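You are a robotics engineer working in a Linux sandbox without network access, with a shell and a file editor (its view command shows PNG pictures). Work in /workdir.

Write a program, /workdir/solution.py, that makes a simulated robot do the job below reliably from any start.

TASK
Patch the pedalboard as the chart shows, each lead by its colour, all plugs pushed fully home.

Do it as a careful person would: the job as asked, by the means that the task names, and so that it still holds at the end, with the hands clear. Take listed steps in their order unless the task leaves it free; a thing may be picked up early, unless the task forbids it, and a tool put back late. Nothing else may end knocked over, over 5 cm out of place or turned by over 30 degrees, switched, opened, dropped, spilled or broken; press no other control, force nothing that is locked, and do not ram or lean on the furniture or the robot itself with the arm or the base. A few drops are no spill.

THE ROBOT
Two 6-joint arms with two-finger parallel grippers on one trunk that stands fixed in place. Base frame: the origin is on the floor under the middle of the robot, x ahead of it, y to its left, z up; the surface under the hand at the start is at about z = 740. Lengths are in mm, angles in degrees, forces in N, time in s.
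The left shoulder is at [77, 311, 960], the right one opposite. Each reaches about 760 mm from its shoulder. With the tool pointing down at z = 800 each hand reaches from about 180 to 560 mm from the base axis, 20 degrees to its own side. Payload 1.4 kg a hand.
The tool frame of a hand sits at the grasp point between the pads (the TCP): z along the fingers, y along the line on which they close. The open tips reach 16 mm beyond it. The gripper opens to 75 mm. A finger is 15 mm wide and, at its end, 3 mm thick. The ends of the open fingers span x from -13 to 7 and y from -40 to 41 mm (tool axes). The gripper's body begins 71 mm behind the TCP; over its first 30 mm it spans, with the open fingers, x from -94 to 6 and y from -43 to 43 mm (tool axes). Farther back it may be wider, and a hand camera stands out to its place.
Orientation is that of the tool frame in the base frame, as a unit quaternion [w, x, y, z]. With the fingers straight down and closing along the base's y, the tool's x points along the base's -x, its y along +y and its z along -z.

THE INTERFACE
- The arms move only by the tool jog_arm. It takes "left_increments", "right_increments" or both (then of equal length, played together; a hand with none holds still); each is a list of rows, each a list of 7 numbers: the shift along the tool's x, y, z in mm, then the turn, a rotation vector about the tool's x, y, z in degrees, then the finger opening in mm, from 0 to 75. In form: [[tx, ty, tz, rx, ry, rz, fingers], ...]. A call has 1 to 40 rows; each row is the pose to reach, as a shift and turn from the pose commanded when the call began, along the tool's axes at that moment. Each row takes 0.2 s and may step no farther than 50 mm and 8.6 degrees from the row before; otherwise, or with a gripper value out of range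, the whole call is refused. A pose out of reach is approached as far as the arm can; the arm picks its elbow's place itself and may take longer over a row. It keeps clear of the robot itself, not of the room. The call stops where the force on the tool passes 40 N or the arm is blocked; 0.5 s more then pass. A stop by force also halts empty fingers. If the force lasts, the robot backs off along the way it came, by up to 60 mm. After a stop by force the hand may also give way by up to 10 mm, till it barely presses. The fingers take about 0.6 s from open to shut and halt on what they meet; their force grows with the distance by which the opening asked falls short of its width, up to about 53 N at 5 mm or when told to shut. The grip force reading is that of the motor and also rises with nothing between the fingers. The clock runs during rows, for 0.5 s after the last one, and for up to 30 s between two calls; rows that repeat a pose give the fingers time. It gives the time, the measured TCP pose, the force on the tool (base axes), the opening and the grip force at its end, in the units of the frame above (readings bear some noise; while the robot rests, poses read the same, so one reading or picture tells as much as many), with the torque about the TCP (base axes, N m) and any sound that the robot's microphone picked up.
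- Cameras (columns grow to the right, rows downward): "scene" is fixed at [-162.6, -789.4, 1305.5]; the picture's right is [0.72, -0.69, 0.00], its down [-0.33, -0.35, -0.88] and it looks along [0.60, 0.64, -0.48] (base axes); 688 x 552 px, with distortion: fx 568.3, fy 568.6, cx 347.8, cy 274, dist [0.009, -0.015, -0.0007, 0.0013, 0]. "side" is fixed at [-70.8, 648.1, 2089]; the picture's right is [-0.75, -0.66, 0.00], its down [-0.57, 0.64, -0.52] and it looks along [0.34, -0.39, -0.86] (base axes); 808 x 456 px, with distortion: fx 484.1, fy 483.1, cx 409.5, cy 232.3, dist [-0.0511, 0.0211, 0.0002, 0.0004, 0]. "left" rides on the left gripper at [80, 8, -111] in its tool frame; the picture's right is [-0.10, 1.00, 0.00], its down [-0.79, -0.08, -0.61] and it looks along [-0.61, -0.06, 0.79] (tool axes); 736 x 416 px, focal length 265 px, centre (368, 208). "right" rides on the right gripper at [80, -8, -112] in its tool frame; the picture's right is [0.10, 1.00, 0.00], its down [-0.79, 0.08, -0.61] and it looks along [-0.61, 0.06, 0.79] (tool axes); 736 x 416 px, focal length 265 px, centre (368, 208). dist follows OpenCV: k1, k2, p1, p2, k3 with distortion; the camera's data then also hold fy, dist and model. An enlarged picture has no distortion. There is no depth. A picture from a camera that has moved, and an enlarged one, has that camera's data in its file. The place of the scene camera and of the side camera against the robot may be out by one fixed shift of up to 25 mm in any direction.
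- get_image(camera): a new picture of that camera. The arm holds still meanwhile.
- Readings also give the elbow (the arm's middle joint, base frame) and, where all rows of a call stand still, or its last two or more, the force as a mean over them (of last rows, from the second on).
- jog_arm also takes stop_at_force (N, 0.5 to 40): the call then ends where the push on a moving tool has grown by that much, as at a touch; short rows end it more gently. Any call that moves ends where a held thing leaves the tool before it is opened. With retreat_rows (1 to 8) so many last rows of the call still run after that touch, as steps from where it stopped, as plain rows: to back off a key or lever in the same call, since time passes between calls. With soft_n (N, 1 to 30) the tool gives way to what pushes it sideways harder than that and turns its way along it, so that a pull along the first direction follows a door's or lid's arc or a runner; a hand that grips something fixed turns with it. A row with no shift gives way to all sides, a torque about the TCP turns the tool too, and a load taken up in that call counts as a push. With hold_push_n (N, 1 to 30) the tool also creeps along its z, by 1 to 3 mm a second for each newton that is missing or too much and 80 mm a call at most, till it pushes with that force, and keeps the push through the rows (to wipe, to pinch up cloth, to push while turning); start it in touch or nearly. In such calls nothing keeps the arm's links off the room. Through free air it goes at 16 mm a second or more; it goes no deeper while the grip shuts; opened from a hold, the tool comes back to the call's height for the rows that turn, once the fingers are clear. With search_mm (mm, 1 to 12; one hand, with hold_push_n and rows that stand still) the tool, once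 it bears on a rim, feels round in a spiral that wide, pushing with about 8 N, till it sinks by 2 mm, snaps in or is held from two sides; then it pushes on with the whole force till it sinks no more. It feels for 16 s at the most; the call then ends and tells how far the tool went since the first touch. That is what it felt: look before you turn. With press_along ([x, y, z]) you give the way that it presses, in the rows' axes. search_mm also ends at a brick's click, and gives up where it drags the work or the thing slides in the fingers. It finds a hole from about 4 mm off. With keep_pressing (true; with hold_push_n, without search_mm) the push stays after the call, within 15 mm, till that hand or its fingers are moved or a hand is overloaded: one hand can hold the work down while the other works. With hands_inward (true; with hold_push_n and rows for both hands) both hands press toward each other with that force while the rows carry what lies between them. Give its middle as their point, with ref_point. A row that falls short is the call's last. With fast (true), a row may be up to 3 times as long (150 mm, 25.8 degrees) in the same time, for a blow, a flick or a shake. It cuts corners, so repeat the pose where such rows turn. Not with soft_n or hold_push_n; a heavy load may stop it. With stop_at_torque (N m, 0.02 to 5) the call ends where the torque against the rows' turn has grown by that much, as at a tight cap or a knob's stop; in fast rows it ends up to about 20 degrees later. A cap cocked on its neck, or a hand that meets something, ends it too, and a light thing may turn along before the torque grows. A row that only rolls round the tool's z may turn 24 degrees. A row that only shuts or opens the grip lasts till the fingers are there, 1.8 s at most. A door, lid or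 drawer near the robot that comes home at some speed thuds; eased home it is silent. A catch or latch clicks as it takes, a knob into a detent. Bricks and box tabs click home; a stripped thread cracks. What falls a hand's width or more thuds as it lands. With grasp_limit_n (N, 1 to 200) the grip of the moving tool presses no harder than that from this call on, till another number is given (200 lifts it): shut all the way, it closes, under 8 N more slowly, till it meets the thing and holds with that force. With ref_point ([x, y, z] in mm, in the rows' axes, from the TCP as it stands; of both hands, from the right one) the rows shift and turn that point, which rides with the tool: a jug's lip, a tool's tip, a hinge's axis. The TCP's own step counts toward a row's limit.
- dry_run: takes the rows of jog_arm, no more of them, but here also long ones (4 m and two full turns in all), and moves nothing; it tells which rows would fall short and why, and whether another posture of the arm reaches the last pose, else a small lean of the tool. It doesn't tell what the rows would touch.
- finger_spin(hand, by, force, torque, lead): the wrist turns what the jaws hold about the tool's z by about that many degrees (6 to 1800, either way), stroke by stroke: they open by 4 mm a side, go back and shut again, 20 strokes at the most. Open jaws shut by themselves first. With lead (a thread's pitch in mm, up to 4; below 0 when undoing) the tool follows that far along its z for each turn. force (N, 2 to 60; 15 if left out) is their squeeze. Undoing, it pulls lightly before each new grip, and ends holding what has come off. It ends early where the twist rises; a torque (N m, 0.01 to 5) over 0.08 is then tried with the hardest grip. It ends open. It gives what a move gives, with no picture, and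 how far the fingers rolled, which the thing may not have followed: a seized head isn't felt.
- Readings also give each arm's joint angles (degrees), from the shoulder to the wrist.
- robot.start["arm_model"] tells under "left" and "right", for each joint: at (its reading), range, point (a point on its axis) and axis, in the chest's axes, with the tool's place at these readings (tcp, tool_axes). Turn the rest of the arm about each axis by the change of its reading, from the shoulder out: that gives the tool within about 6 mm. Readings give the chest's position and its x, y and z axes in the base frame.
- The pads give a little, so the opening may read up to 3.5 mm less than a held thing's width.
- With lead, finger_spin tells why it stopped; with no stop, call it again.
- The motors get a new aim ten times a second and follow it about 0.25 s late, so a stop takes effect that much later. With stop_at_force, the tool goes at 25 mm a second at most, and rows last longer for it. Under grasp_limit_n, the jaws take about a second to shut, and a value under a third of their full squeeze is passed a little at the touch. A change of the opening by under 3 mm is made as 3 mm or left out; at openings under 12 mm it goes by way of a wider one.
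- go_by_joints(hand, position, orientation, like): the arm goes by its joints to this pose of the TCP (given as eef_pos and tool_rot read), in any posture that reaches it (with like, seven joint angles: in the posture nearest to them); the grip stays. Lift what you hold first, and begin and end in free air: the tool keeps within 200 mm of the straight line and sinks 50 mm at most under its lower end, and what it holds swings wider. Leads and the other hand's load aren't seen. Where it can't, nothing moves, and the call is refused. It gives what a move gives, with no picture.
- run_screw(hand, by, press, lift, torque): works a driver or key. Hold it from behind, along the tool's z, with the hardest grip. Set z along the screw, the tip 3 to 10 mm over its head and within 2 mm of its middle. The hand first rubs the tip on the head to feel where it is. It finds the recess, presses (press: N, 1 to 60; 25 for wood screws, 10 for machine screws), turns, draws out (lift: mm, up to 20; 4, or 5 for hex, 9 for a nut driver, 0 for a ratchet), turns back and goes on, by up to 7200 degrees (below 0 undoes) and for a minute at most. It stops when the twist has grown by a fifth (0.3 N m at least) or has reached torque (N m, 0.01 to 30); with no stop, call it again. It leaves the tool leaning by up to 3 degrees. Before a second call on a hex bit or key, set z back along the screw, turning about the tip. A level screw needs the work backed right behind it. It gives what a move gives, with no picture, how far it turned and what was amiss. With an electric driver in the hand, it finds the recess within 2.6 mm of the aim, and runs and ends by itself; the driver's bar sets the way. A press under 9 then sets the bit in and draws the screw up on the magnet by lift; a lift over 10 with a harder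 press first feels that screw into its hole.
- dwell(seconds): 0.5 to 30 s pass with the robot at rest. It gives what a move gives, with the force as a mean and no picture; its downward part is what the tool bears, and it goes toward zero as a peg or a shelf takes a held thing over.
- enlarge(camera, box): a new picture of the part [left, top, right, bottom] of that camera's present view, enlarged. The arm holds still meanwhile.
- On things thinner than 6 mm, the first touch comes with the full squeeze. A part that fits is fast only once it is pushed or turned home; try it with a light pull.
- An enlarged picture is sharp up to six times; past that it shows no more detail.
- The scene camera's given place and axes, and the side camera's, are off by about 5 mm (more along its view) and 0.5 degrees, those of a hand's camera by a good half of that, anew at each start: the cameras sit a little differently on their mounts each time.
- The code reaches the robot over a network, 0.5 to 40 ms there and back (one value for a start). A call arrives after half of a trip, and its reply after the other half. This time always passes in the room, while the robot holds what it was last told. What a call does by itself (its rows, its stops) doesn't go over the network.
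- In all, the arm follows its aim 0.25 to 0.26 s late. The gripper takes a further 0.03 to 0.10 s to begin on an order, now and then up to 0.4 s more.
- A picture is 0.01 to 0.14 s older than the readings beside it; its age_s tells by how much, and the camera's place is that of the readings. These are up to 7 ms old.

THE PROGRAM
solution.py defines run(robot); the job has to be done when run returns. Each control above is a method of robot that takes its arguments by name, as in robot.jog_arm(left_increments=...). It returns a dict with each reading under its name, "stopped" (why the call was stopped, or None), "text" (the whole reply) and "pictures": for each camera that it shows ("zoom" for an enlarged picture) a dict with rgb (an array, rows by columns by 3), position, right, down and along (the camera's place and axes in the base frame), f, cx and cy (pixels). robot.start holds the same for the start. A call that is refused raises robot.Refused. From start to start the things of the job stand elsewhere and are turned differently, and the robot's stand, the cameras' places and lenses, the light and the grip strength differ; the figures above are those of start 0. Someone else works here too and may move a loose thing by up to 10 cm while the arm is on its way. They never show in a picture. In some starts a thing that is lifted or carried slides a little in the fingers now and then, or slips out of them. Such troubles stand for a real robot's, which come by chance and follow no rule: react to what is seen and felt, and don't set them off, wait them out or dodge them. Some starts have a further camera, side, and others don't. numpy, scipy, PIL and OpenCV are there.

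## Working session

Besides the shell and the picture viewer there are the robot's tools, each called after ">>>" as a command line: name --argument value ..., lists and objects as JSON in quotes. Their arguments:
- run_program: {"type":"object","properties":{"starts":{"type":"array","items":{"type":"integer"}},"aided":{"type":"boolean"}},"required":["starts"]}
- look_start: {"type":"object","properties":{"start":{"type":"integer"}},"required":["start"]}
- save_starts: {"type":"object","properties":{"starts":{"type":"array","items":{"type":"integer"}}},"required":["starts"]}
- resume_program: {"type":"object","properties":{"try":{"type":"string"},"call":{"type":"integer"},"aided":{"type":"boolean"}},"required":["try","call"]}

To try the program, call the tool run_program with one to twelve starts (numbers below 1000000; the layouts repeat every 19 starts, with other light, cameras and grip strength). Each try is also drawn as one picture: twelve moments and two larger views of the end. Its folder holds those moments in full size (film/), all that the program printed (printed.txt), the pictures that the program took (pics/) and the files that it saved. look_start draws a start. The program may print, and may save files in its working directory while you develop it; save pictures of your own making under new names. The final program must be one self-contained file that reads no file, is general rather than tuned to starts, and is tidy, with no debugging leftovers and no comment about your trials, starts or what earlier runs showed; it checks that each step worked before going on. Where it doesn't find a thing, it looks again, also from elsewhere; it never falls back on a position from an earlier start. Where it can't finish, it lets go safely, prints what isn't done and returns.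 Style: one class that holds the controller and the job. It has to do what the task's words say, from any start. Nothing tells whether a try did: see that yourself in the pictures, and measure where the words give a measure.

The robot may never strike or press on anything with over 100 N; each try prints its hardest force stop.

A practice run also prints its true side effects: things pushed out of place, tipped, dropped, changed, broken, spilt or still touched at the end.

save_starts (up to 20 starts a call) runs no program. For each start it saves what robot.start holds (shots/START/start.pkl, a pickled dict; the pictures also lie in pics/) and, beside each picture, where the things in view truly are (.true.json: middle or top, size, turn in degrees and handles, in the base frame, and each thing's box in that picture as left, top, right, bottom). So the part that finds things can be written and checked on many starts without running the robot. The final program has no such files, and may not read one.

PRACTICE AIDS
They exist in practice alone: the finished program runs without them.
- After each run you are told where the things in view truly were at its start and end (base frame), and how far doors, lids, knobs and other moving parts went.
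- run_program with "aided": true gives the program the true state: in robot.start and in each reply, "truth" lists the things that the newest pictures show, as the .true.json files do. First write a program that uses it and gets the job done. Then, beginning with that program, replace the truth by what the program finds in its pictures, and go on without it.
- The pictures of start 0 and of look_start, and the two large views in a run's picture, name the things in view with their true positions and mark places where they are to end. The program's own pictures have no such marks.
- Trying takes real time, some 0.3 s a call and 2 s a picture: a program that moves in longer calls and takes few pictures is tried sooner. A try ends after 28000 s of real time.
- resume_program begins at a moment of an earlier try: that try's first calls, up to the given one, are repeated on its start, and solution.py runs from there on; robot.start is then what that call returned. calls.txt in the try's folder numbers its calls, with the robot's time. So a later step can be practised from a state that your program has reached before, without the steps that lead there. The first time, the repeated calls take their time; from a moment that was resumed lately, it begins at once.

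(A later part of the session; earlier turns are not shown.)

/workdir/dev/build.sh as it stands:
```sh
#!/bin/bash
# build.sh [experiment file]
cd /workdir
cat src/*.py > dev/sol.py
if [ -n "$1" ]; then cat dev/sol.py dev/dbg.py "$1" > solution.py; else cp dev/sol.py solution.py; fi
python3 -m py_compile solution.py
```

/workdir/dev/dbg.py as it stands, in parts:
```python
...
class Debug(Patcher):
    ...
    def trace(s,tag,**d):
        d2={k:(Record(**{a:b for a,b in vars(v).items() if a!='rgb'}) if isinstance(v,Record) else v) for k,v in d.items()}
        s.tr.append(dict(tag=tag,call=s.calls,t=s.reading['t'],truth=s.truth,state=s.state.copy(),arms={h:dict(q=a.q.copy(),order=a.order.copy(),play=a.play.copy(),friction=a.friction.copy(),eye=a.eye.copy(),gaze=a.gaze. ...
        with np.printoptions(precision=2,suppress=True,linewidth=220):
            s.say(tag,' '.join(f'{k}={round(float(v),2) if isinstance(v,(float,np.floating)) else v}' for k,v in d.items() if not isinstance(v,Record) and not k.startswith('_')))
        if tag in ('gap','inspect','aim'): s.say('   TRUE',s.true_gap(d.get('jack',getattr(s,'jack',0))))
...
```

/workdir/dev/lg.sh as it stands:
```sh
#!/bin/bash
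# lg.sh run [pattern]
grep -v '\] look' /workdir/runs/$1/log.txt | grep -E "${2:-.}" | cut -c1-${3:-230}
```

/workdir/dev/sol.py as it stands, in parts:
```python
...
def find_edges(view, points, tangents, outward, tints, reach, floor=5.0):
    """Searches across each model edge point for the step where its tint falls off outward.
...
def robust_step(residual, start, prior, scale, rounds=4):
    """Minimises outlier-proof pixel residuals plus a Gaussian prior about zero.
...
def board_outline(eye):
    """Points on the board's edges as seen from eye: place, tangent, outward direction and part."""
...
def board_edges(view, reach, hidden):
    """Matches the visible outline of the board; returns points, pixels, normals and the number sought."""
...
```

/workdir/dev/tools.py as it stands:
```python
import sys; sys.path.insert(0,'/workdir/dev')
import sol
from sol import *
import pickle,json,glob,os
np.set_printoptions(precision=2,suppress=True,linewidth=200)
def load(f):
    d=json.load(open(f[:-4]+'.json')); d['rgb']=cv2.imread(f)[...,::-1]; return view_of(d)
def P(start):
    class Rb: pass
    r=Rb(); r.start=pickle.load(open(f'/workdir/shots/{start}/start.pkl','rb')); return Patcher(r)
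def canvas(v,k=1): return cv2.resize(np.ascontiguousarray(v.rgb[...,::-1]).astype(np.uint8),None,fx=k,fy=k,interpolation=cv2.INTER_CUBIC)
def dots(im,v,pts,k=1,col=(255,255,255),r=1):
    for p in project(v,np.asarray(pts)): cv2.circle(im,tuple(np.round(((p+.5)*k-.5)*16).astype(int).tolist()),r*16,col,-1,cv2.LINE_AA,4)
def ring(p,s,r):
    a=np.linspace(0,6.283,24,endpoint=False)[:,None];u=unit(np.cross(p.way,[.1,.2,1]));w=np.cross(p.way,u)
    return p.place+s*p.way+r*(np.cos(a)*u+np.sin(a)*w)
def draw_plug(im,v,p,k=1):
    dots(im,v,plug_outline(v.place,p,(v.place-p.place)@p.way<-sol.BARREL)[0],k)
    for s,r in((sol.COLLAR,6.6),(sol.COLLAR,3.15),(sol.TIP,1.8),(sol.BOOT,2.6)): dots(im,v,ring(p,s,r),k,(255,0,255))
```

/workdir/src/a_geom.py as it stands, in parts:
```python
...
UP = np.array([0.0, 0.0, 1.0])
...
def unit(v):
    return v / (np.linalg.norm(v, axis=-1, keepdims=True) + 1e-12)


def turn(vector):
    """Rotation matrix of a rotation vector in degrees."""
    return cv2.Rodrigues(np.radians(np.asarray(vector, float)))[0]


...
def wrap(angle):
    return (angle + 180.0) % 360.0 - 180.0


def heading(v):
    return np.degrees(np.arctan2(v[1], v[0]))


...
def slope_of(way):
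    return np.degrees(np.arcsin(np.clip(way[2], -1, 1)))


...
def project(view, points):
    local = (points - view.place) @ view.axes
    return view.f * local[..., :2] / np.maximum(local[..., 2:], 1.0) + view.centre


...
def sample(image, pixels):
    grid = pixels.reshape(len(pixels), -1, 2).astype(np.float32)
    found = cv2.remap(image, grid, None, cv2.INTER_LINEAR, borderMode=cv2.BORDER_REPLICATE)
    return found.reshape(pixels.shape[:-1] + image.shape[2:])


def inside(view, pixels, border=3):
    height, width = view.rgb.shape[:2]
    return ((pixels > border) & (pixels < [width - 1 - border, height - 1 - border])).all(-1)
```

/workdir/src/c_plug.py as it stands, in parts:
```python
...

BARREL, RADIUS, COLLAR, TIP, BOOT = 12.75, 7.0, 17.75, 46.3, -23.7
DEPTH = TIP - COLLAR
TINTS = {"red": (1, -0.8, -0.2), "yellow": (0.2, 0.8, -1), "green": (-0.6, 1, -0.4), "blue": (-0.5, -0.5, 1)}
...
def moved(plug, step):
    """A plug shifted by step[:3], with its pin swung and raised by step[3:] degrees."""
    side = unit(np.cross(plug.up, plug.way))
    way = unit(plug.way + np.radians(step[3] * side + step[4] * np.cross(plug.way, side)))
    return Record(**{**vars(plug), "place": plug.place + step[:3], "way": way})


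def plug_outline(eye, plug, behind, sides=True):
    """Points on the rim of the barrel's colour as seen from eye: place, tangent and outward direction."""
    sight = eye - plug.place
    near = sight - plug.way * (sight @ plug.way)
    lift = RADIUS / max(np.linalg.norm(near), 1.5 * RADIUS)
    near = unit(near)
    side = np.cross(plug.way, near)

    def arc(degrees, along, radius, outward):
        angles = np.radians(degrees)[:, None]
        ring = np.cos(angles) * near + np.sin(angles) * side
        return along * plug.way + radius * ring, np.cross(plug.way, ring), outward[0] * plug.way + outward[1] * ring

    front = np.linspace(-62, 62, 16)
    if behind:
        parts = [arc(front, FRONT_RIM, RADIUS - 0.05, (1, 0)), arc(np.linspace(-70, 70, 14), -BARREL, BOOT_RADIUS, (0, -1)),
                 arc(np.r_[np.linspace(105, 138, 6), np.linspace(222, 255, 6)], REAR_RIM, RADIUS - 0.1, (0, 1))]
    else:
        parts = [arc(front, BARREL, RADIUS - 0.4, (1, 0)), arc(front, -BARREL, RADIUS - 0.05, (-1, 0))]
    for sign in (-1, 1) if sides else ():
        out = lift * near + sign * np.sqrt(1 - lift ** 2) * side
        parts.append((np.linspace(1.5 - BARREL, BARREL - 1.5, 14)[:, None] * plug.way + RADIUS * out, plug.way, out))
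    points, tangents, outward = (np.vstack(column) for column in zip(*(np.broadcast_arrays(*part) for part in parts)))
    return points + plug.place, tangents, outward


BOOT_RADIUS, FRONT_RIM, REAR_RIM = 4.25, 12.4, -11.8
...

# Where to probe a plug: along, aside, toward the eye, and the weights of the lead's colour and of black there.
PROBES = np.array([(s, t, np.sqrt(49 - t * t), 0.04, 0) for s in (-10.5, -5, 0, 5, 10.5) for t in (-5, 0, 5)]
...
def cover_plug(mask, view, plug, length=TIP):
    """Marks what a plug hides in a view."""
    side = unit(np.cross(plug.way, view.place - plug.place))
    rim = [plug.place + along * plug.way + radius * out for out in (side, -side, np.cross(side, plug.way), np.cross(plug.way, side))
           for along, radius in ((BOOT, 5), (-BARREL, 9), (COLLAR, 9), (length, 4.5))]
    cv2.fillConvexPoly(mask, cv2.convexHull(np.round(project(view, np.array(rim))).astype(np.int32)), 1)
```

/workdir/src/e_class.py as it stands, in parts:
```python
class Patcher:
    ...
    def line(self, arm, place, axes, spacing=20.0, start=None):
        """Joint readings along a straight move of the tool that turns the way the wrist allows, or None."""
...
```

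View /workdir/runs/014_start14/film.png

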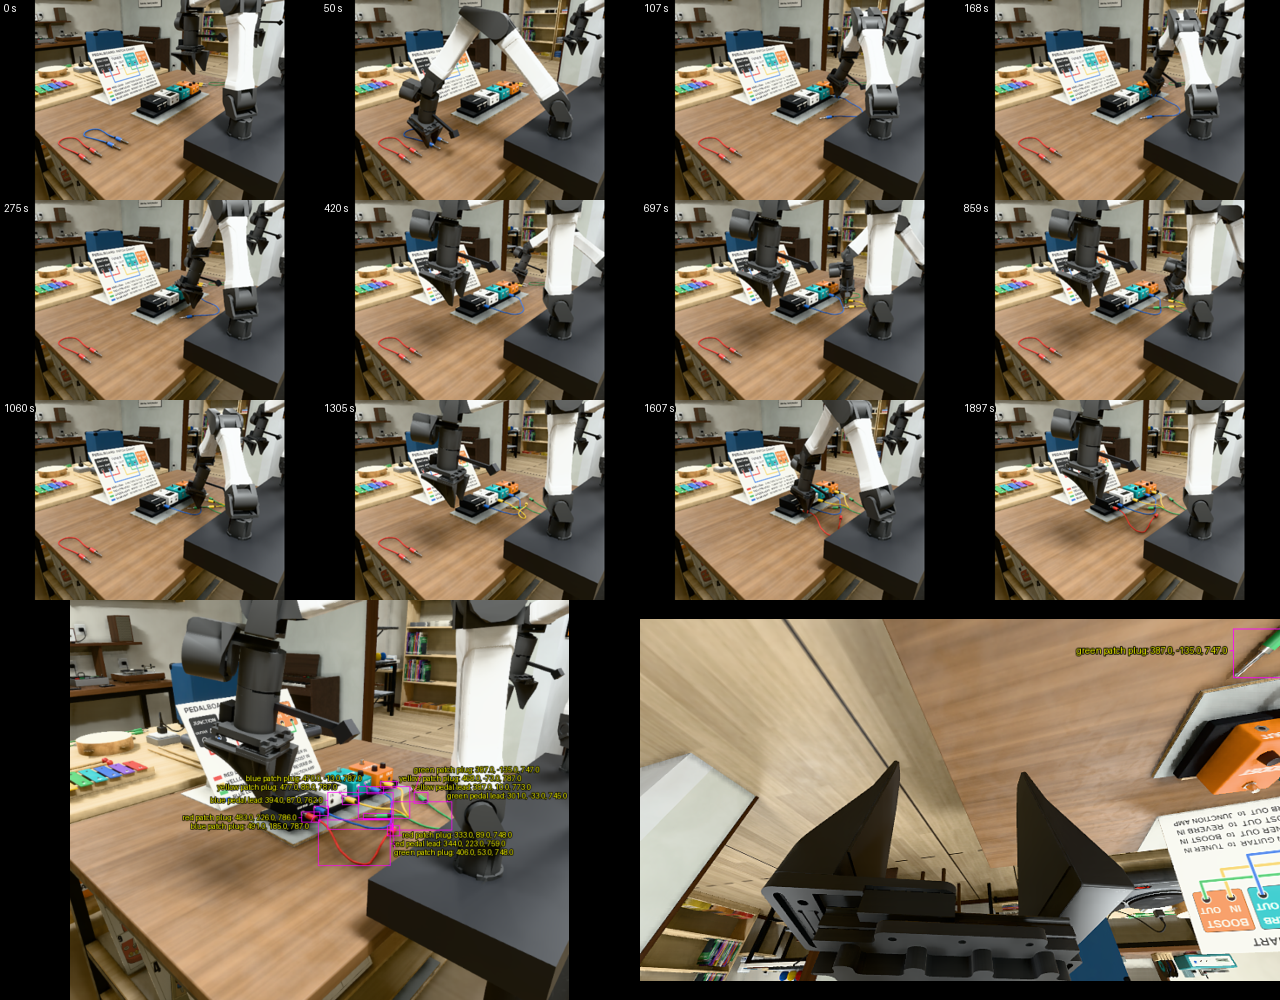

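```bash
cd /workdir && dev/lg.sh 014_start14 | grep -v -E 'settle|examine|\] hold' | awk -F'[][]' '$2>156 && $2<260' | grep board; dev/lg.sh 014_start14 | grep -v -E 'settle|examine|\] board|\] hold|\] aim|push n' | awk -F'[][]' '$2>318' | grep -v -E 'TRUE.*\[-(3|4)[0-9]\.' | cut -c1-170 | head -130
```

```text
[157] board step=[-0.2   0.55 -0.8  -8.26 -5.35 -1.37] agree=94 sought=152 sd=[0.11 0.38 0.13 0.16 0.17 0.17]
[163] board step=[ 0.36 -0.06  0.47 -1.55  2.48 -0.85] agree=249 sought=270 sd=[0.09 0.2  0.07 0.2  0.2  0.25]
[164] board step=[-0.01 -0.02  0.01  0.19 -0.01  0.12] agree=9 sought=49 sd=[0.13 0.22 0.12 0.26 0.35 0.34]
[185] board step=[-0.14 -0.21  0.49  1.23  0.09  1.25] agree=244 sought=291 sd=[0.06 0.16 0.08 0.34 0.2  0.22]
[188] board step=[-0.06  0.05 -0.21 -0.34 -1.5  -0.06] agree=30 sought=115 sd=[0.14 0.18 0.18 0.48 0.35 0.31]
[211] board step=[-0.25 -0.12  0.16  0.8  -0.13  0.82] agree=245 sought=299 sd=[0.06 0.16 0.08 0.34 0.2  0.21]
[214] board step=[ 0.07  0.16 -0.07  0.04 -0.47 -0.97] agree=23 sought=142 sd=[0.1  0.16 0.15 0.43 0.36 0.25]
[239] board step=[-0.2  -0.27 -0.04  1.32 -0.69  1.68] agree=247 sought=277 sd=[0.06 0.16 0.08 0.31 0.22 0.23]
[242] board step=[-0.01  0.18 -0.18 -0.44 -0.59 -0.79] agree=43 sought=99 sd=[0.1  0.18 0.16 0.38 0.2  0.19]
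[248] board step=[ 0.05  0.17 -0.09 -0.6  -0.08 -0.93] agree=42 sought=106 sd=[0.09 0.18 0.15 0.36 0.19 0.16]
[320] gap gap=8.78 slid=7.32 off=[25.74  4.58  6.54] F=[-24.3   2.    0.3] jack=1 lateral=[-29.12   0.03   2.78]
[320]    TRUE ([522.0, 48.0, 789.0], -89.0, [(array([-15.5,  -0.8,   0. ]), 89, 92.0)])
[337] located colour=yellow plugs=[(array([ 564., -338.,  750.]), -156), (array([ 553., -301.,  749.]), -156)] over={'blue'}
[351] picked w=13.0 F=[ 2.  -0.8  0.3] place=[0.71 0.   9.97] way=[ 0.94  0.   -0.34] sense=-1 lean=20
[352] lay touch=[ 390.   -278.36  747.  ] way=105.0 cost=0.33
[371] located colour=yellow plugs=[(array([ 384., -177.,  751.]), -94)] over={'blue'}
[385] picked w=12.7 F=[ 2.3 -0.5  1.1] place=[ 0.89 -0.   10.57] way=[ 0.94 -0.   -0.34] sense=-1 lean=20
[386] lay touch=[ 390.   -278.36  747.  ] way=105.0 cost=0.33
[397] located colour=yellow plugs=[(array([ 372., -127.,  753.]), 0), (array([316., -52., 752.]), 68)] over=set()
[397] plan hand=right colour=yellow lean=24 jack=3
[413] picked w=12.8 F=[-2.2 -2.5  3.2] place=[-2.88  0.   12.13] way=[-0.91  0.    0.41] sense=1 lean=24
[431] located colour=yellow plugs=[(array([ 371., -106.,  752.]), 17), (array([316., -40., 757.]), 65)] over=set()
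[431] plan hand=right colour=yellow lean=24 jack=6
[447] picked w=13.0 F=[-3.3 -0.9  0.8] place=[-2.91  0.   12.64] way=[-0.91 -0.    0.41] sense=1 lean=24
[468] located colour=yellow plugs=[(array([ 365., -110.,  758.]), 10), (array([319., -33., 758.]), 56)] over=set()
[468] plan hand=left colour=yellow lean=24 jack=3
[484] picked w=12.8 F=[ 1.2 -0.7  3.1] place=[-2.4  -0.   10.62] way=[-0.91  0.    0.41] sense=1 lean=24
[499] located colour=yellow plugs=[(array([319., -40., 753.]), 51), (array([356., -98., 761.]), 12)] over={'green', 'blue'}
[504] located colour=green plugs=[(array([ 429., -500.,  752.]), -140), (array([ 403., -470.,  751.]), -140)] over={'blue'}
[518] picked w=13.0 F=[-1.9  2.4  1.6] place=[ 0.64 -0.   10.31] way=[ 0.94 -0.   -0.34] sense=-1 lean=20
[519] lay touch=[ 440.  -307.3  747. ] way=105.0 cost=2.56
[528] located colour=green plugs=[(array([ 530., -197.,  750.]), 5), (array([378., -67., 750.]), 96)] over=set()
[528] plan hand=right colour=green lean=24 jack=4
[543] picked w=12.8 F=[-0.4 -2.8  1.9] place=[-3.38  0.    9.96] way=[-0.91 -0.    0.41] sense=1 lean=24
[558] located colour=green plugs=[(array([ 385., -135.,  752.]), -32), (array([376.,  14., 759.]), 28)] over=set()
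[558] plan hand=right colour=green lean=24 jack=7
[571] picked w=13.0 F=[-0.1  0.1  2.5] place=[-3.12  0.   12.41] way=[-0.91  0.    0.41] sense=1 lean=24
[587] gap gap=36.21 slid=0.35 off=[ 0.32 -0.79 -4.45] F=[ 5.2  3.1 -1.8] jack=7 lateral=[-46.62  -1.9   -4.75]
[589] gap gap=34.05 slid=1.21 off=[ 1.44 -2.25 -3.49] F=[-4.7 -0.7 -4.5] jack=7 lateral=[-46.57  -1.8   -3.39]
[606] located colour=green plugs=[(array([ 379., -137.,  751.]), -34), (array([367.,  22., 754.]), 26)] over=set()
[606] plan hand=right colour=green lean=30 jack=7
[618] picked w=12.7 F=[-4.5 -2.4  1.2] place=[-1.29 -0.   13.06] way=[-0.86  0.    0.5 ] sense=1 lean=30
[632] located colour=green plugs=[(array([ 373., -137.,  763.]), -25), (array([367.,  25., 753.]), 30)] over=set()
[632] plan hand=right colour=green lean=18 jack=7
[640] located colour=green plugs=[(array([369.,  27., 753.]), 24), (array([ 377., -133.,  758.]), -24)] over=set()
[640] plan hand=right colour=green lean=37 jack=7
[653] picked w=12.7 F=[-1.2 -2.5  1. ] place=[-1.47 -0.   14.4 ] way=[-0.8 -0.   0.6] sense=1 lean=37
[666] located colour=green plugs=[(array([ 376., -136.,  756.]), -25), (array([369.,  22., 755.]), 25)] over=set()
[666] plan hand=left colour=green lean=30 jack=7
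[680] picked w=12.7 F=[-1.6  1.2  3.3] place=[-1.5   0.   12.92] way=[-0.86  0.    0.51] sense=1 lean=30
[698] gap gap=42.12 slid=2.47 off=[ 0.87  0.25 -4.72] F=[ 5.8 -9.6 -1.3] jack=7 lateral=[-48.27  -0.79  -6.11]
[700] gap gap=32.21 slid=1.15 off=[ 1.24  2.63 -0.68] F=[-9.   4.7 -3.1] jack=7 lateral=[-46.67   0.86  -1.75]
[719] located colour=green plugs=[(array([ 371., -136.,  757.]), -24), (array([367.,  24., 753.]), 42)] over=set()
[719] plan hand=left colour=green lean=37 jack=7
[731] picked w=12.8 F=[ 2.8 -1.6  1. ] place=[-1.51  0.   14.09] way=[-0.8  0.   0.6] sense=1 lean=37
[748] located colour=green plugs=[(array([ 374., -136.,  753.]), -20), (array([363.,  27., 752.]), 37)] over=set()
[748] plan hand=right colour=green lean=24 jack=7
[764] picked w=12.7 F=[-2.5 -0.8  2.7] place=[-3.4   0.   11.36] way=[-0.92  0.    0.4 ] sense=1 lean=24
[778] located colour=green plugs=[(array([ 368., -135.,  753.]), -19), (array([364.,  29., 754.]), 36)] over=set()
[778] plan hand=left colour=green lean=24 jack=4
[793] picked w=12.7 F=[-2.7  2.3 -0.1] place=[-3.81 -0.   12.11] way=[-0.92  0.    0.4 ] sense=1 lean=24
[807] located colour=green plugs=[(array([365.,  28., 755.]), 37), (array([ 374., -127.,  755.]), -30)] over=set()
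[807] plan hand=right colour=green lean=24 jack=4
[819] picked w=13.0 F=[-2.3 -0.4 -0.8] place=[-1.3   0.   11.79] way=[-0.91  0.    0.42] sense=1 lean=24
[838] located colour=green plugs=[(array([369.,  29., 755.]), 38), (array([ 371., -123.,  758.]), -33)] over=set()
[838] plan hand=left colour=green lean=30 jack=4
[851] picked w=13.0 F=[1.  0.9 3.7] place=[-1.92 -0.   13.23] way=[-0.87 -0.    0.5 ] sense=1 lean=30
[866] located colour=yellow plugs=[(array([ 356., -108.,  761.]), 10), (array([322., -43., 753.]), 50)] over={'green'}
[866] plan hand=left colour=yellow lean=18 jack=3
[883] picked w=13.0 F=[ 0.2 -1.6  4.2] place=[-3.83 -0.    9.91] way=[-0.95  0.    0.31] sense=1 lean=18
[901] gap gap=36.87 slid=-0.38 off=[-1.74  1.85 -5.23] F=[ 4.4 -3.7 -2.8] jack=3 lateral=[-48.11   1.77  -5.36]
[903] gap gap=34.01 slid=0.63 off=[-0.43  2.44 -2.34] F=[-4.7  2.2 -5.5] jack=3 lateral=[-47.94   1.35  -3.13]
[918] gap gap=26.98 slid=0.84 off=[0.49 1.16 1.16] F=[ 2.6 -3.6  0. ] jack=3 lateral=[-47.36  -0.23   2.16]
[920] gap gap=26.78 slid=2.09 off=[1.87 2.14 0.83] F=[-15.9   5.2   4.7] jack=3 lateral=[-47.18  -0.11   2.18]
[937] gap gap=22.35 slid=0.31 off=[ 7.26 -0.07  3.97] F=[ 4.8 -2.6 -2. ] jack=3 lateral=[-39.95  -0.15  -0.12]
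[937]    TRUE ([523.0, 48.0, 789.0], -88.0, [(array([-24.7,   0.8,  -1. ]), 92, 91.0)])
[939] gap gap=15.58 slid=1.26 off=[10.95  1.85  3.26] F=[-12.6   4.    1.4] jack=3 lateral=[-37.26   0.47   3.7 ]
[939]    TRUE ([523.0, 48.0, 789.0], -88.0, [(array([-22.7,   0.7,   2. ]), 87, 92.0)])
[941] gap gap=15.86 slid=2.69 off=[12.66  2.09  3.53] F=[-16.3   4.9   5.2] jack=3 lateral=[-37.34   0.57   3.53]
[941]    TRUE ([523.0, 48.0, 789.0], -88.0, [(array([-22.7,   0.7,   1. ]), 87, 92.0)])
[943] gap gap=11.17 slid=3.01 off=[18.5   2.93  4.03] F=[-17.    2.5   1.1] jack=3 lateral=[-31.49   0.39   2.4 ]
[943]    TRUE ([523.0, 48.0, 789.0], -88.0, [(array([-16.7,   0.5,   1. ]), 89, 91.0)])
[945] gap gap=11.21 slid=3.46 off=[19.16  3.34  4.59] F=[-19.8   3.4   1. ] jack=3 lateral=[-31.48   0.46   2.6 ]
[945]    TRUE ([523.0, 48.0, 789.0], -89.0, [(array([-17.2,  -0.7,   1. ]), 89, 91.0)])
[947] gap gap=11.42 slid=4.27 off=[19.53  3.72  5.01] F=[-23.    3.3  -0.2] jack=3 lateral=[-31.66   0.54   2.81]
[947]    TRUE ([523.0, 48.0, 789.0], -89.0, [(array([-16.2,  -0.8,   1. ]), 89, 91.0)])
[949] gap gap=11.47 slid=5.26 off=[20.5   3.71  5.55] F=[-25.4   3.6   1.5] jack=3 lateral=[-31.54   0.65   2.84]
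[949]    TRUE ([524.0, 48.0, 789.0], -89.0, [(array([-17.2,  -0.7,   1. ]), 89, 91.0)])
[951] gap gap=10.65 slid=6.23 off=[22.    4.32  6.72] F=[-27.9   3.6   0.4] jack=3 lateral=[-30.78   0.48   3.25]
[951]    TRUE ([524.0, 48.0, 789.0], -89.0, [(array([-16.2,  -0.8,   0. ]), 89, 91.0)])
[964] located colour=yellow plugs=[(array([351., -39., 755.]), -61)] over=set()
[964] plan hand=right colour=yellow lean=24 jack=6
[977] picked w=12.8 F=[0.9 1.2 0.4] place=[-3.64 -0.   14.06] way=[-0.91  0.    0.4 ] sense=1 lean=24
[992] located colour=yellow plugs=[(array([351., -40., 761.]), -68)] over=set()
[992] plan hand=left colour=yellow lean=24 jack=6
[1008] picked w=12.7 F=[-2.   2.3  2. ] place=[-2.12 -0.   11.94] way=[-0.91 -0.    0.41] sense=1 lean=24
[1027] gap gap=43.25 slid=2.34 off=[ 0.78  0.18 -8.61] F=[ 6.7 -9.6 -1.8] jack=6 lateral=[-48.53  -1.92  -8.58]
[1029] gap gap=41.59 slid=2.77 off=[ 1.2   2.26 -7.71] F=[-6.6  0.6 -4.2] jack=6 lateral=[-48.49  -0.49  -7.48]
[1049] gap gap=24.29 slid=1.23 off=[6.52 1.29 3.91] F=[ 5.2 -7.6 -1.7] jack=6 lateral=[-41.43   0.45  -0.39]
[1049]    TRUE ([524.0, 48.0, 789.0], -88.0, [(array([-28.3,   0.8,  -1. ]), 92, 94.0)])
[1051] gap gap=15.05 slid=1.68 off=[10.69  2.36  2.96] F=[-14.4   9.    1.8] jack=6 lateral=[-37.95   0.38   3.9 ]
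[1051]    TRUE ([524.0, 48.0, 789.0], -88.0, [(array([-25.3,   0.7,   2. ]), 87, 89.0)])
[1053] gap gap=15.26 slid=2.93 off=[13.1   3.32  3.46] F=[-5.1 -0.3  5.6] jack=6 lateral=[-36.79   1.06   2.76]
[1053]    TRUE ([524.0, 48.0, 789.0], -88.0, [(array([-23.3,   0.6,   1. ]), 88, 89.0)])
[1055] gap gap=9.81 slid=3.18 off=[19.66  3.5   3.95] F=[-18.2   9.1   1.1] jack=6 lateral=[-30.71   0.72   2.32]
[1055]    TRUE ([524.0, 48.0, 789.0], -88.0, [(array([-17.3,   0.4,   0. ]), 89, 90.0)])
[1057] gap gap=9.91 slid=4.13 off=[20.94  3.98  4.3 ] F=[-22.6  10.1   2. ] jack=6 lateral=[-30.56   0.79   2.33]
[1057]    TRUE ([524.0, 48.0, 789.0], -88.0, [(array([-17.3,   0.4,   0. ]), 89, 90.0)])
[1059] gap gap=9.86 slid=4.91 off=[22.22  4.5   4.89] F=[-24.1   8.    1.8] jack=6 lateral=[-30.31   0.87   2.34]
[1059]    TRUE ([524.0, 48.0, 789.0], -88.0, [(array([-16.3,   0.4,   0. ]), 89, 90.0)])
[1066] inspect jack=6 gap=12.84 share=0.46 place=[-30.59   0.39   0.03] way=[ 1.   -0.03 -0.  ]
[1066]    TRUE ([524.0, 48.0, 789.0], -88.0, [(array([-17.3,   0.4,   0. ]), 90, 91.0)])
[1071] located colour=red plugs=[(array([437., 568., 748.]), -175), (array([432., 608., 751.]), -174)] over={'blue'}
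[1087] picked w=13.0 F=[ 4.9  5.2 -0.4] place=[-2.74  0.   10.42] way=[ 0.93  0.   -0.36] sense=-1 lean=20
[1088] lay touch=[365.   384.46 747.  ] way=-105.0 cost=0.36
[1098] located colour=red plugs=[(array([303., 139., 751.]), -113), (array([253., 210., 749.]), 171)] over=set()
[1098] plan hand=left colour=red lean=24 jack=0
[1114] picked w=12.7 F=[-3.4  3.3  0.9] place=[-2.45 -0.   13.37] way=[-0.91 -0.    0.41] sense=1 lean=24
[1129] located colour=red plugs=[(array([277., 160., 761.]), -147), (array([301., 139., 764.]), -109)] over={'blue'}
[1129] plan hand=left colour=red lean=18 jack=2
[1143] located colour=red plugs=[(array([275., 160., 751.]), -148), (array([298., 140., 766.]), -107)] over={'blue'}
[1143] plan hand=left colour=red lean=30 jack=0
[1157] picked w=13.0 F=[0.  0.9 2.1] place=[-2.8  -0.   13.06] way=[-0.86  0.    0.51] sense=1 lean=30
[1171] located colour=red plugs=[(array([299., 138., 748.]), -106), (array([328., 134., 763.]), -106)] over={'blue'}
[1171] plan hand=left colour=red lean=18 jack=0
[1186] picked w=13.0 F=[-1.8 -0.9  1.2] place=[-3.    0.   10.97] way=[-0.96 -0.    0.29] sense=1 lean=18
[1214] gap gap=37.27 slid=-0.34 off=[-2.15  0.29 -6.04] F=[ 4.3 -1.3 -2.6] jack=0 lateral=[-48.77  -0.44  -5.54]
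[1216] gap gap=36.01 slid=0.59 off=[-1.36  1.1  -3.93] F=[-4.2  0.2 -5. ] jack=0 lateral=[-48.57   0.51  -4.54]
[1233] gap gap=22.19 slid=1.03 off=[7.02 0.16 5.05] F=[ 3.1 -0.4 -3.8] jack=0 lateral=[-40.6   -0.64   0.55]
[1233]    TRUE ([524.0, 48.0, 789.0], -88.0, [(array([-23.8,  -0.2,  -1. ]), 92, 92.0)])
[1235] gap gap=15.42 slid=0.61 off=[10.34  1.22  3.77] F=[-12.7   0.7   2.7] jack=0 lateral=[-37.47  -0.55   4.35]
[1235]    TRUE ([524.0, 48.0, 789.0], -88.0, [(array([-20.8,  -0.3,   1. ]), 87, 92.0)])
[1237] gap gap=16.51 slid=1.7 off=[10.87  1.54  4.42] F=[-15.4   1.1   2.3] jack=0 lateral=[-36.74   1.7    2.56]
[1237]    TRUE ([525.0, 48.0, 789.0], -88.0, [(array([-21.8,  -0.2,   1. ]), 87, 92.0)])
[1239] gap gap=16.66 slid=2.42 off=[11.56  1.61  4.88] F=[-17.2   1.    2.4] jack=0 lateral=[-36.84   2.69   2.62]
[1239]    TRUE ([525.0, 48.0, 789.0], -88.0, [(array([-21.8,  -0.2,   2. ]), 87, 92.0)])
[1241] gap gap=15.87 slid=2.25 off=[12.05  2.16  5.09] F=[-19.4   1.1   2.8] jack=0 lateral=[-37.75  -0.25   4.82]
[1241]    TRUE ([525.0, 48.0, 789.0], -88.0, [(array([-21.8,  -0.2,   2. ]), 87, 92.0)])
[1243] gap gap=16.05 slid=2.86 off=[12.49  2.09  5.58] F=[-22.2   1.    2.2] jack=0 lateral=[-37.9   -0.2    5.06]
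[1243]    TRUE ([525.0, 48.0, 789.0], -88.0, [(array([-21.8,   0.8,   2. ]), 87, 92.0)])
```

```bash
cd /workdir && cat >> dev/tools.py <<'EOF'
def load_run(run):
    run='/workdir/runs/'+run
    tr=pickle.load(open(run+'/trace.pkl','rb'))
    files=sorted(glob.glob(run+'/pics/*.png'),key=lambda f:int(os.path.basename(f).split('_')[0]))
    looks=[t for t in tr if t['tag']=='look']
    mine=[f for f in files if ('zoom' in f or 'left' in f or 'right' in f) and '/000_' not in f]
    if len(looks)!=len(mine): print('pictures',len(looks),len(mine))
    pic={t['call']:f for t,f in zip(looks,mine)}
    return tr,pic
def with_rgb(v,f):
    v.rgb=cv2.imread(f)[...,::-1].astype(np.float32); return v
def true_plugs(t,colour=None):
    out=[]
    for p in t['truth'] or []:
        if 'patch plug' in p['name'] and (colour is None or p['name'].startswith(colour)):
            h=np.radians(p['yaw']-90); s=np.radians(p.get('tilt',90)-90)
            way=np.array([np.cos(h)*np.cos(s),np.sin(h)*np.cos(s),np.sin(s)])
            out.append(Record(colour=p['name'].split()[0],centre=np.array(p['centre']),place=np.array(p['centre'])-11.3*way,way=way,up=UP))
    return out
def true_board(t):
    b=[p for p in t['truth'] or [] if p['name']=='pedalboard']
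    return (np.array([*b[0]['centre'][:2],740]),turn([0,0,b[0]['yaw']+90])) if b else None
EOF
cat > tmp/a.py <<'EOF'
import sys; sys.path.insert(0,'/workdir/dev')
from tools import *
tr,pic=load_run('014_start14')
c=[]
for t in tr:
    if t['tag']=='examine' and t.get('plug'):
        v,p=t['view'],t['plug']; ang=np.degrees(np.arccos(unit(p.place-v.place)@p.way))
        c.append((abs(ang-90),t['call'],np.linalg.norm(p.place-v.place),p.colour))
c.sort(); print(c[:8])
ims=[]
for _,call,_,_ in c[:4]:
    t=[t for t in tr if t['tag']=='examine' and t['call']==call][0]
    v,p=with_rgb(t['view'],pic[call]),t['plug']
    side=unit(np.cross(p.way,v.place-p.place))
    S,T=np.meshgrid(np.arange(-32,52,.05),np.arange(-10,10,.05))
    im=sample(v.rgb,project(v,p.place+S[...,None]*p.way+T[...,None]*side))[...,::-1].astype(np.uint8).copy()
    for s in range(-30,52,2): cv2.line(im,(int((s+32)*20),0),(int((s+32)*20),25 if s%10==0 else 10),(255,255,255))
    for s in range(-10,10): cv2.line(im,(0,int((s+10)*20)),(25 if s%5==0 else 10,int((s+10)*20)),(255,255,255))
    ims.append(im); print(call,p.place,t['share'])
cv2.imwrite('tmp/a.jpg',np.vstack(ims[:3]))
EOF
python3 tmp/a.py
```

```text
[(np.float64(0.3099770223618066), 221, np.float64(272.6060884741452), 'blue'), (np.float64(0.3975100182993856), 283, np.float64(272.49025487276964), 'blue'), (np.float64(1.0697157226911855), 195, np.float64(265.14899063803284), 'blue'), (np.float64(1.2011241521002773), 1129, np.float64(259.0902889266657), 'red'), (np.float64(1.4009315206370871), 255, np.float64(263.16060699087626), 'blue'), (np.float64(1.4232496206843734), 504, np.float64(271.4385198252432), 'green'), (np.float64(1.6957457083726837), 503, np.float64(285.4698639569769), 'green'), (np.float64(1.83720663238158), 605, np.float64(270.05209428928845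), 'green')]
221 [340.   130.23 752.07] 0.6333333333333333
283 [336.38 131.64 752.13] 0.65
195 [335.94 132.74 760.11] 0.6833333333333333
1129 [300.93 138.58 763.74] 0.55
```

View /workdir/tmp/a.jpg

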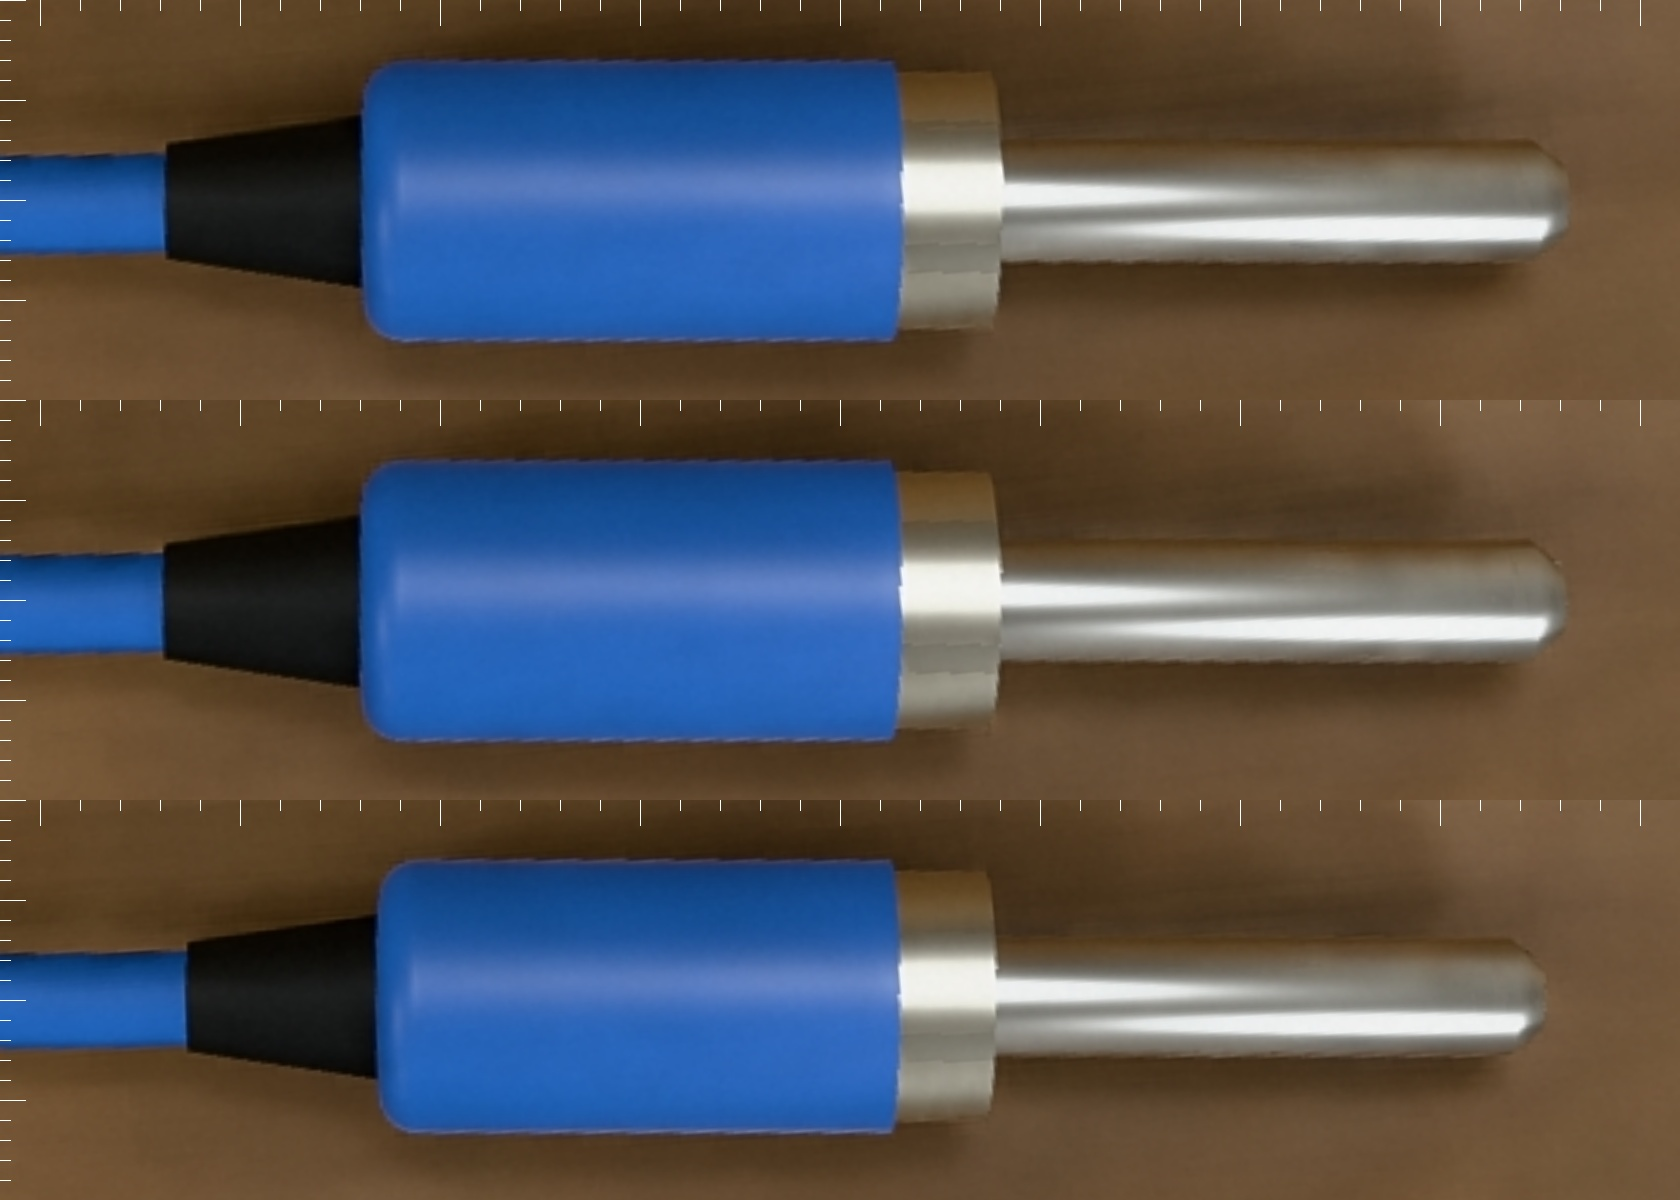

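```bash
cd /workdir && python3 - <<'EOF'
p='src/c_plug.py'; s=open(p).read()
old=s[s.index('def plug_outline'):s.index('# Where to probe')]
new='''def plug_outline(eye, plug, behind, sides):
    """Points on the rim of the barrel's colour as seen from eye: place, tangent and outward direction."""
    sight = eye - plug.place
    near = sight - plug.way * (sight @ plug.way)
    lift = RADIUS / max(np.linalg.norm(near), 1.5 * RADIUS)
    near = unit(near)
    side = np.cross(plug.way, near)

    def ring(*degrees):
        angles = np.radians(np.hstack(degrees))[:, None]
        return np.cos(angles) * near + np.sin(angles) * side

    front = ring(np.linspace(-62, 62, 16))
    rear = ring(np.linspace(105, 138, 6), np.linspace(222, 255, 6)) if behind else front
    grazing = sight - (REAR + FILLET) * plug.way - (RADIUS - FILLET) * rear
    slant = np.clip(np.arctan2(np.abs((rear * grazing).sum(1)), np.abs(grazing @ plug.way)), 0, 1.4)[:, None]
    normal = np.cos(slant) * rear - np.sin(slant) * plug.way
    parts = [(FRONT * plug.way + (RADIUS - (0.05 if behind else 0.5)) * front, np.cross(plug.way, front), plug.way),
             ((REAR + FILLET) * plug.way + (RADIUS - FILLET) * rear + FILLET * normal, np.cross(plug.way, rear), normal)]
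    if behind:
        boot = ring(np.linspace(-70, 70, 14))
        parts.append((REAR * plug.way + BOOT_RADIUS * boot, np.cross(plug.way, boot), -boot))
    for sign in (-1, 1) if sides else ():
        out = lift * near + sign * np.sqrt(1 - lift ** 2) * side
        parts.append((np.linspace(REAR + 3, FRONT - 1.5, 14)[:, None] * plug.way + RADIUS * out, plug.way, out))
    points, tangents, outward = (np.vstack(column) for column in zip(*(np.broadcast_arrays(*part) for part in parts)))
    return points + plug.place, tangents, outward


def fit_plug(view, plug, spread, start=(0, 0, 0, 0, 0), hidden=None, sides=True):
    """Fits a plug to its barrel's edges; spread is the prior, and start the first guess, of the step for moved().

    The result also tells the share of edge points that agree.
    """
    scale = view.f / np.linalg.norm(plug.place - view.place)
    behind = unit(view.place - plug.place) @ plug.way < -0.35
    prior, step = np.diag(1 / np.asarray(spread, float) ** 2), np.array(start, float)

    def outline(x):
        return plug_outline(view.place, moved(plug, x), behind, sides)

    for reach in (2.8, 2.0, 1.2, 0.6, 0.4):
        reach = max(2.0, reach * scale)
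        points, tangents, outward = outline(step)
        at = project(view, points)
        seen = np.flatnonzero(inside(view, at) & (True if hidden is None else sample(hidden, at[None])[0] == 0))
        tints = np.tile(unit(np.array(TINTS[plug.colour], float)), (len(seen), 1))
        found, pixels, normals = find_edges(view, points[seen], tangents[seen], outward[seen], tints, reach, 4.0)
        if len(found) < 12:
            return Record(**{**vars(plug), "share": 0.0})
        step, _, miss = robust_step(lambda x: ((project(view, outline(x)[0][seen[found]]) - pixels) * normals).sum(1),
                                    step, prior, max(0.35, reach / 6), 3)
    return Record(**{**vars(moved(plug, step)), "share": (np.abs(miss) < max(0.7, 0.2 * scale)).sum() / len(points)})


'''
s=s.replace(old,new)
s=s.replace("BARREL, RADIUS, COLLAR, TIP, BOOT = 12.75, 7.0, 17.75, 46.3, -23.7","BOOT, REAR, FRONT, COLLAR, TIP = -23.9, -13.9, 12.8, 17.8, 46.4  # along its axis\nRADIUS, FILLET, BOOT_RADIUS = 7.0, 2.0, 4.3")
s=s.replace("(-BARREL, 9)","(REAR, 9)")
open(p,'w').write(s)
p='dev/tools.py'; s=open(p).read()
s=s.replace("(v.place-p.place)@p.way<-sol.BARREL)[0]","unit(v.place-p.place)@p.way<-.35,True)[0]")
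open(p,'w').write(s)
EOF
dev/build.sh; cat > tmp/cal.py <<'EOF'
import sys; sys.path.insert(0,'/workdir/dev')
from tools import *
tr,pic=load_run(sys.argv[1])
for a in sys.argv[2:]: k,v=a.split('='); setattr(sol,k,float(v))
# held plugs
rows=[]
for i,t in enumerate(tr):
    if t['tag']=='hold' and tr[i+1]['tag']=='board' and true_board(t) and tr[i+1]['sought']>40:
        vb=tr[i+1]['view']; vt=with_rgb(t['view'],pic[t['call']]); p=t['plug']
        f=fit_plug(vt,p,[4,.5,4,1,8],sides=False); f=fit_plug(vt,f,[4,.5,4,1,8],sides=False)
        R=vb.axes@vt.axes.T; place=vb.place+R@(f.place-vt.place); way=R@f.way
        o,B=true_board(t); tp=min(true_plugs(t,p.colour),key=lambda q:np.linalg.norm((q.place-o)@B-place))
        d=place-(tp.place-o)@B
        if np.linalg.norm(d)<10: rows.append([*d,slope_of(way)-slope_of(tp.way),heading(way)-heading(tp.way@B),f.share,list(TINTS).index(p.colour)])
rows=np.array(rows)
for c in range(4):
    r=rows[rows[:,-1]==c]
    if len(r): print('held',list(TINTS)[c],len(r),r.mean(0)[:-1],r.std(0)[:-1])
rows=[]
for t in tr:
    if t['tag']=='examine' and t.get('plug') and true_plugs(t,t['plug'].colour):
        v,p=with_rgb(t['view'],pic[t['call']]),t['plug']
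        tp=min(true_plugs(t,p.colour),key=lambda q:np.linalg.norm(q.place-p.place))
        if np.linalg.norm(tp.place-p.place)>25: continue
        p.place=v.place+(p.place-v.place)*(747-v.place[2])/(p.place[2]-v.place[2])
        f=fit_plug(v,p,[8,8,8,10,10]); dist=np.linalg.norm(p.place-v.place)
        rows.append([*(f.place-tp.place),slope_of(f.way)-slope_of(tp.way),wrap(heading(f.way)-heading(tp.way)),f.share,list(TINTS).index(p.colour),dist,unit(v.place-p.place)@p.way])
rows=np.array(rows)
for name,m in (('far',rows[:,7]>230),('mid behind',(rows[:,7]<230)&(rows[:,7]>152)&(rows[:,8]<0)),('near behind',(rows[:,7]<152)&(rows[:,8]<0)),('front',(rows[:,7]<230)&(rows[:,8]>0))):
  for c in range(4):
    r=rows[m&(rows[:,6]==c)]
    if len(r): print(name,list(TINTS)[c],len(r),r.mean(0)[:6],r.std(0)[:6])
EOF
time python3 tmp/cal.py 014_start14
```

```text
held red 26 [-3.23 -0.38  1.34  0.58  0.11  0.9 ] [1.16 1.04 0.7  0.35 0.4  0.04]
held yellow 38 [-1.63  0.1   0.71  0.43  0.53  0.87] [0.73 0.81 0.56 0.4  0.99 0.05]
held green 20 [-0.38 -0.28  0.62  1.   -0.18  0.85] [1.35 1.08 0.89 0.37 0.53 0.05]
held blue 38 [-1.98  0.05  0.79  0.54 -0.4   0.85] [0.56 0.67 0.55 0.3  0.56 0.07]
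far red 17 [-8.49  4.59  4.2   1.86  1.3   0.82] [2.75 1.57 1.39 1.18 0.99 0.09]
far yellow 17 [-7.12  0.3   4.24  2.58  2.46  0.73] [2.2  3.38 2.21 5.19 4.07 0.15]
far green 25 [-7.2   2.45  2.9   1.29 -4.61  0.72] [3.05 1.84 1.36 1.38 8.6  0.07]
far blue 9 [-11.99   3.5    3.2    0.99   0.74   0.88] [1.54 2.59 1.08 1.08 0.71 0.14]
mid behind red 32 [-6.15  5.06  1.25 -0.2   2.27  0.82] [1.32 0.94 0.8  1.55 1.15 0.09]
mid behind yellow 16 [-7.71  1.13  2.7  -0.    3.87  0.83] [1.47 3.07 2.07 0.3  4.37 0.08]
mid behind green 23 [-6.75  2.51  0.67  0.3  -1.29  0.8 ] [1.62 1.57 2.21 0.33 3.9  0.06]
mid behind blue 18 [-8.8   0.31  2.45 -0.57  0.34  0.8 ] [0.71 2.32 0.92 2.67 0.48 0.13]
near behind yellow 2 [ -2.02   4.38   0.49  -4.5  -76.84   0.57] [ 3.83  3.99  1.83  4.91 77.19  0.29]
near behind green 4 [-6.72  3.44 -0.33  0.45 -0.08  0.83] [2.34 1.25 1.01 0.17 1.39 0.09]
front red 3 [-13.55   4.33  -2.48   0.51   0.62   0.92] [0.85 1.19 1.6  0.17 0.46 0.05]
front yellow 4 [-1.94  1.08 -0.08  0.65  0.73  0.89] [1.13 0.33 1.37 0.37 0.21 0.04]
front green 2 [-1.3   0.05  0.13  1.31  1.21  0.89] [0.65 0.38 1.59 0.22 0.02 0.01]
front blue 3 [-12.     3.1   -1.1    0.35   0.24   0.89] [1.27 0.3  2.07 0.21 0.16 0.01]
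real	0m13.825s
user	0m12.907s
sys	0m0.935s
```

```bash
cd /workdir && python3 tmp/cal.py 014_start14 RADIUS=7.07 BOOT_RADIUS=4.34 | head -12; python3 tmp/cal.py 014_start14 RADIUS=7.07 BOOT_RADIUS=4.34 REAR=-14.1 BOOT=-24| head -12
```

```text
held red 26 [-2.36 -0.42  0.66  0.86  0.13  0.91] [1.15 1.04 0.74 0.38 0.4  0.05]
held yellow 38 [-0.8   0.07  0.05  0.7   0.55  0.87] [0.74 0.82 0.56 0.38 0.99 0.05]
held green 20 [ 0.55 -0.27  0.07  1.18 -0.19  0.86] [1.43 1.11 0.93 0.39 0.53 0.06]
held blue 38 [-1.05 -0.    0.13  0.78 -0.39  0.86] [0.57 0.67 0.56 0.3  0.56 0.06]
far red 17 [-8.    4.42  2.55  2.34  1.09  0.85] [2.53 1.21 1.31 1.88 1.02 0.08]
far yellow 17 [-6.56  0.38  2.69  2.27  2.43  0.75] [2.38 2.93 2.01 4.7  4.13 0.15]
far green 25 [-6.66  2.7   1.26  1.99 -4.69  0.78] [2.98 1.65 1.23 1.76 8.67 0.08]
far blue 9 [-11.48   3.16   1.83   0.78   0.67   0.86] [1.26 2.31 1.39 1.52 0.77 0.11]
mid behind red 32 [-6.2   4.11  0.22  0.2   2.29  0.84] [1.13 0.89 0.7  1.55 1.16 0.1 ]
mid behind yellow 16 [-7.11  1.33  1.73  0.37  3.87  0.86] [1.39 2.4  2.17 0.29 4.37 0.07]
mid behind green 23 [-5.98  2.53 -0.26  0.6  -1.3   0.81] [1.48 1.23 2.26 0.32 3.89 0.08]
mid behind blue 18 [-8.34  0.83  1.62  0.08  0.39  0.82] [0.64 1.65 0.93 2.06 0.49 0.13]
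held red 26 [-2.03 -0.43  0.47  0.65  0.12  0.91] [1.16 1.05 0.78 0.35 0.4  0.05]
held yellow 38 [-0.45  0.06 -0.14  0.49  0.54  0.86] [0.74 0.82 0.57 0.39 0.99 0.05]
held green 20 [ 0.85 -0.27 -0.03  1.02 -0.18  0.86] [1.42 1.12 0.93 0.38 0.53 0.07]
held blue 38 [-0.72 -0.01 -0.03  0.6  -0.39  0.86] [0.56 0.67 0.56 0.3  0.56 0.06]
far red 17 [-7.89  4.29  1.92  2.02  1.25  0.86] [2.61 1.17 1.33 1.26 1.02 0.07]
far yellow 17 [-6.53  0.32  2.47  2.41  2.53  0.75] [2.38 2.73 2.23 5.43 4.02 0.15]
far green 25 [-6.5   2.83  0.73  1.4  -4.65  0.75] [2.95 1.67 1.36 1.5  8.59 0.06]
far blue 9 [-11.26   3.08   1.05   0.99   0.72   0.86] [1.38 2.28 1.01 1.2  0.74 0.1 ]
mid behind red 32 [-6.2   3.95  0.07  0.15  2.27  0.85] [1.06 0.94 0.76 0.32 1.16 0.07]
mid behind yellow 16 [-7.03  1.33  1.66  0.05  3.87  0.83] [1.36 2.27 2.17 0.28 4.38 0.07]
mid behind green 23 [-5.82  2.56 -0.4   0.32 -1.3   0.79] [1.46 1.15 2.31 0.36 3.9  0.08]
mid behind blue 18 [-8.27  0.88  1.5   0.32  0.43  0.82] [0.68 1.5  0.95 0.44 0.38 0.08]
```

```bash
cd /workdir && cat > tmp/b.py <<'EOF'
import sys; sys.path.insert(0,'/workdir/dev')
from tools import *
tr,pic=load_run('014_start14')
ims=[]
for t in tr:
    if t['tag']=='board' and t['call'] in (164,188,242,157):
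        v=with_rgb(t['view'],pic[t['call']])
        im=canvas(v,1)
        pts,pix,nor,sought=board_edges(v,3,np.zeros(v.rgb.shape[:2],np.uint8))
        miss=((project(v,pts)-pix)*nor).sum(1)
        allp=board_outline(v.place)[0]
        for p,m in zip(project(v,pts),miss): cv2.circle(im,(int(p[0]),int(p[1])),2,(0,255,0) if abs(m)<.9 else (0,255,255) if abs(m)<1.8 else (0,0,255),-1)
        ims.append(im); print(t['call'],v.f,len(pts),sought)
cv2.imwrite('tmp/a.jpg',np.vstack([np.hstack(ims[:2]),np.hstack(ims[2:])]))
EOF
python3 tmp/b.py
```

```text
157 501.3 154 236
164 956.5 32 117
188 559.1 103 252
242 548.1 117 231
```

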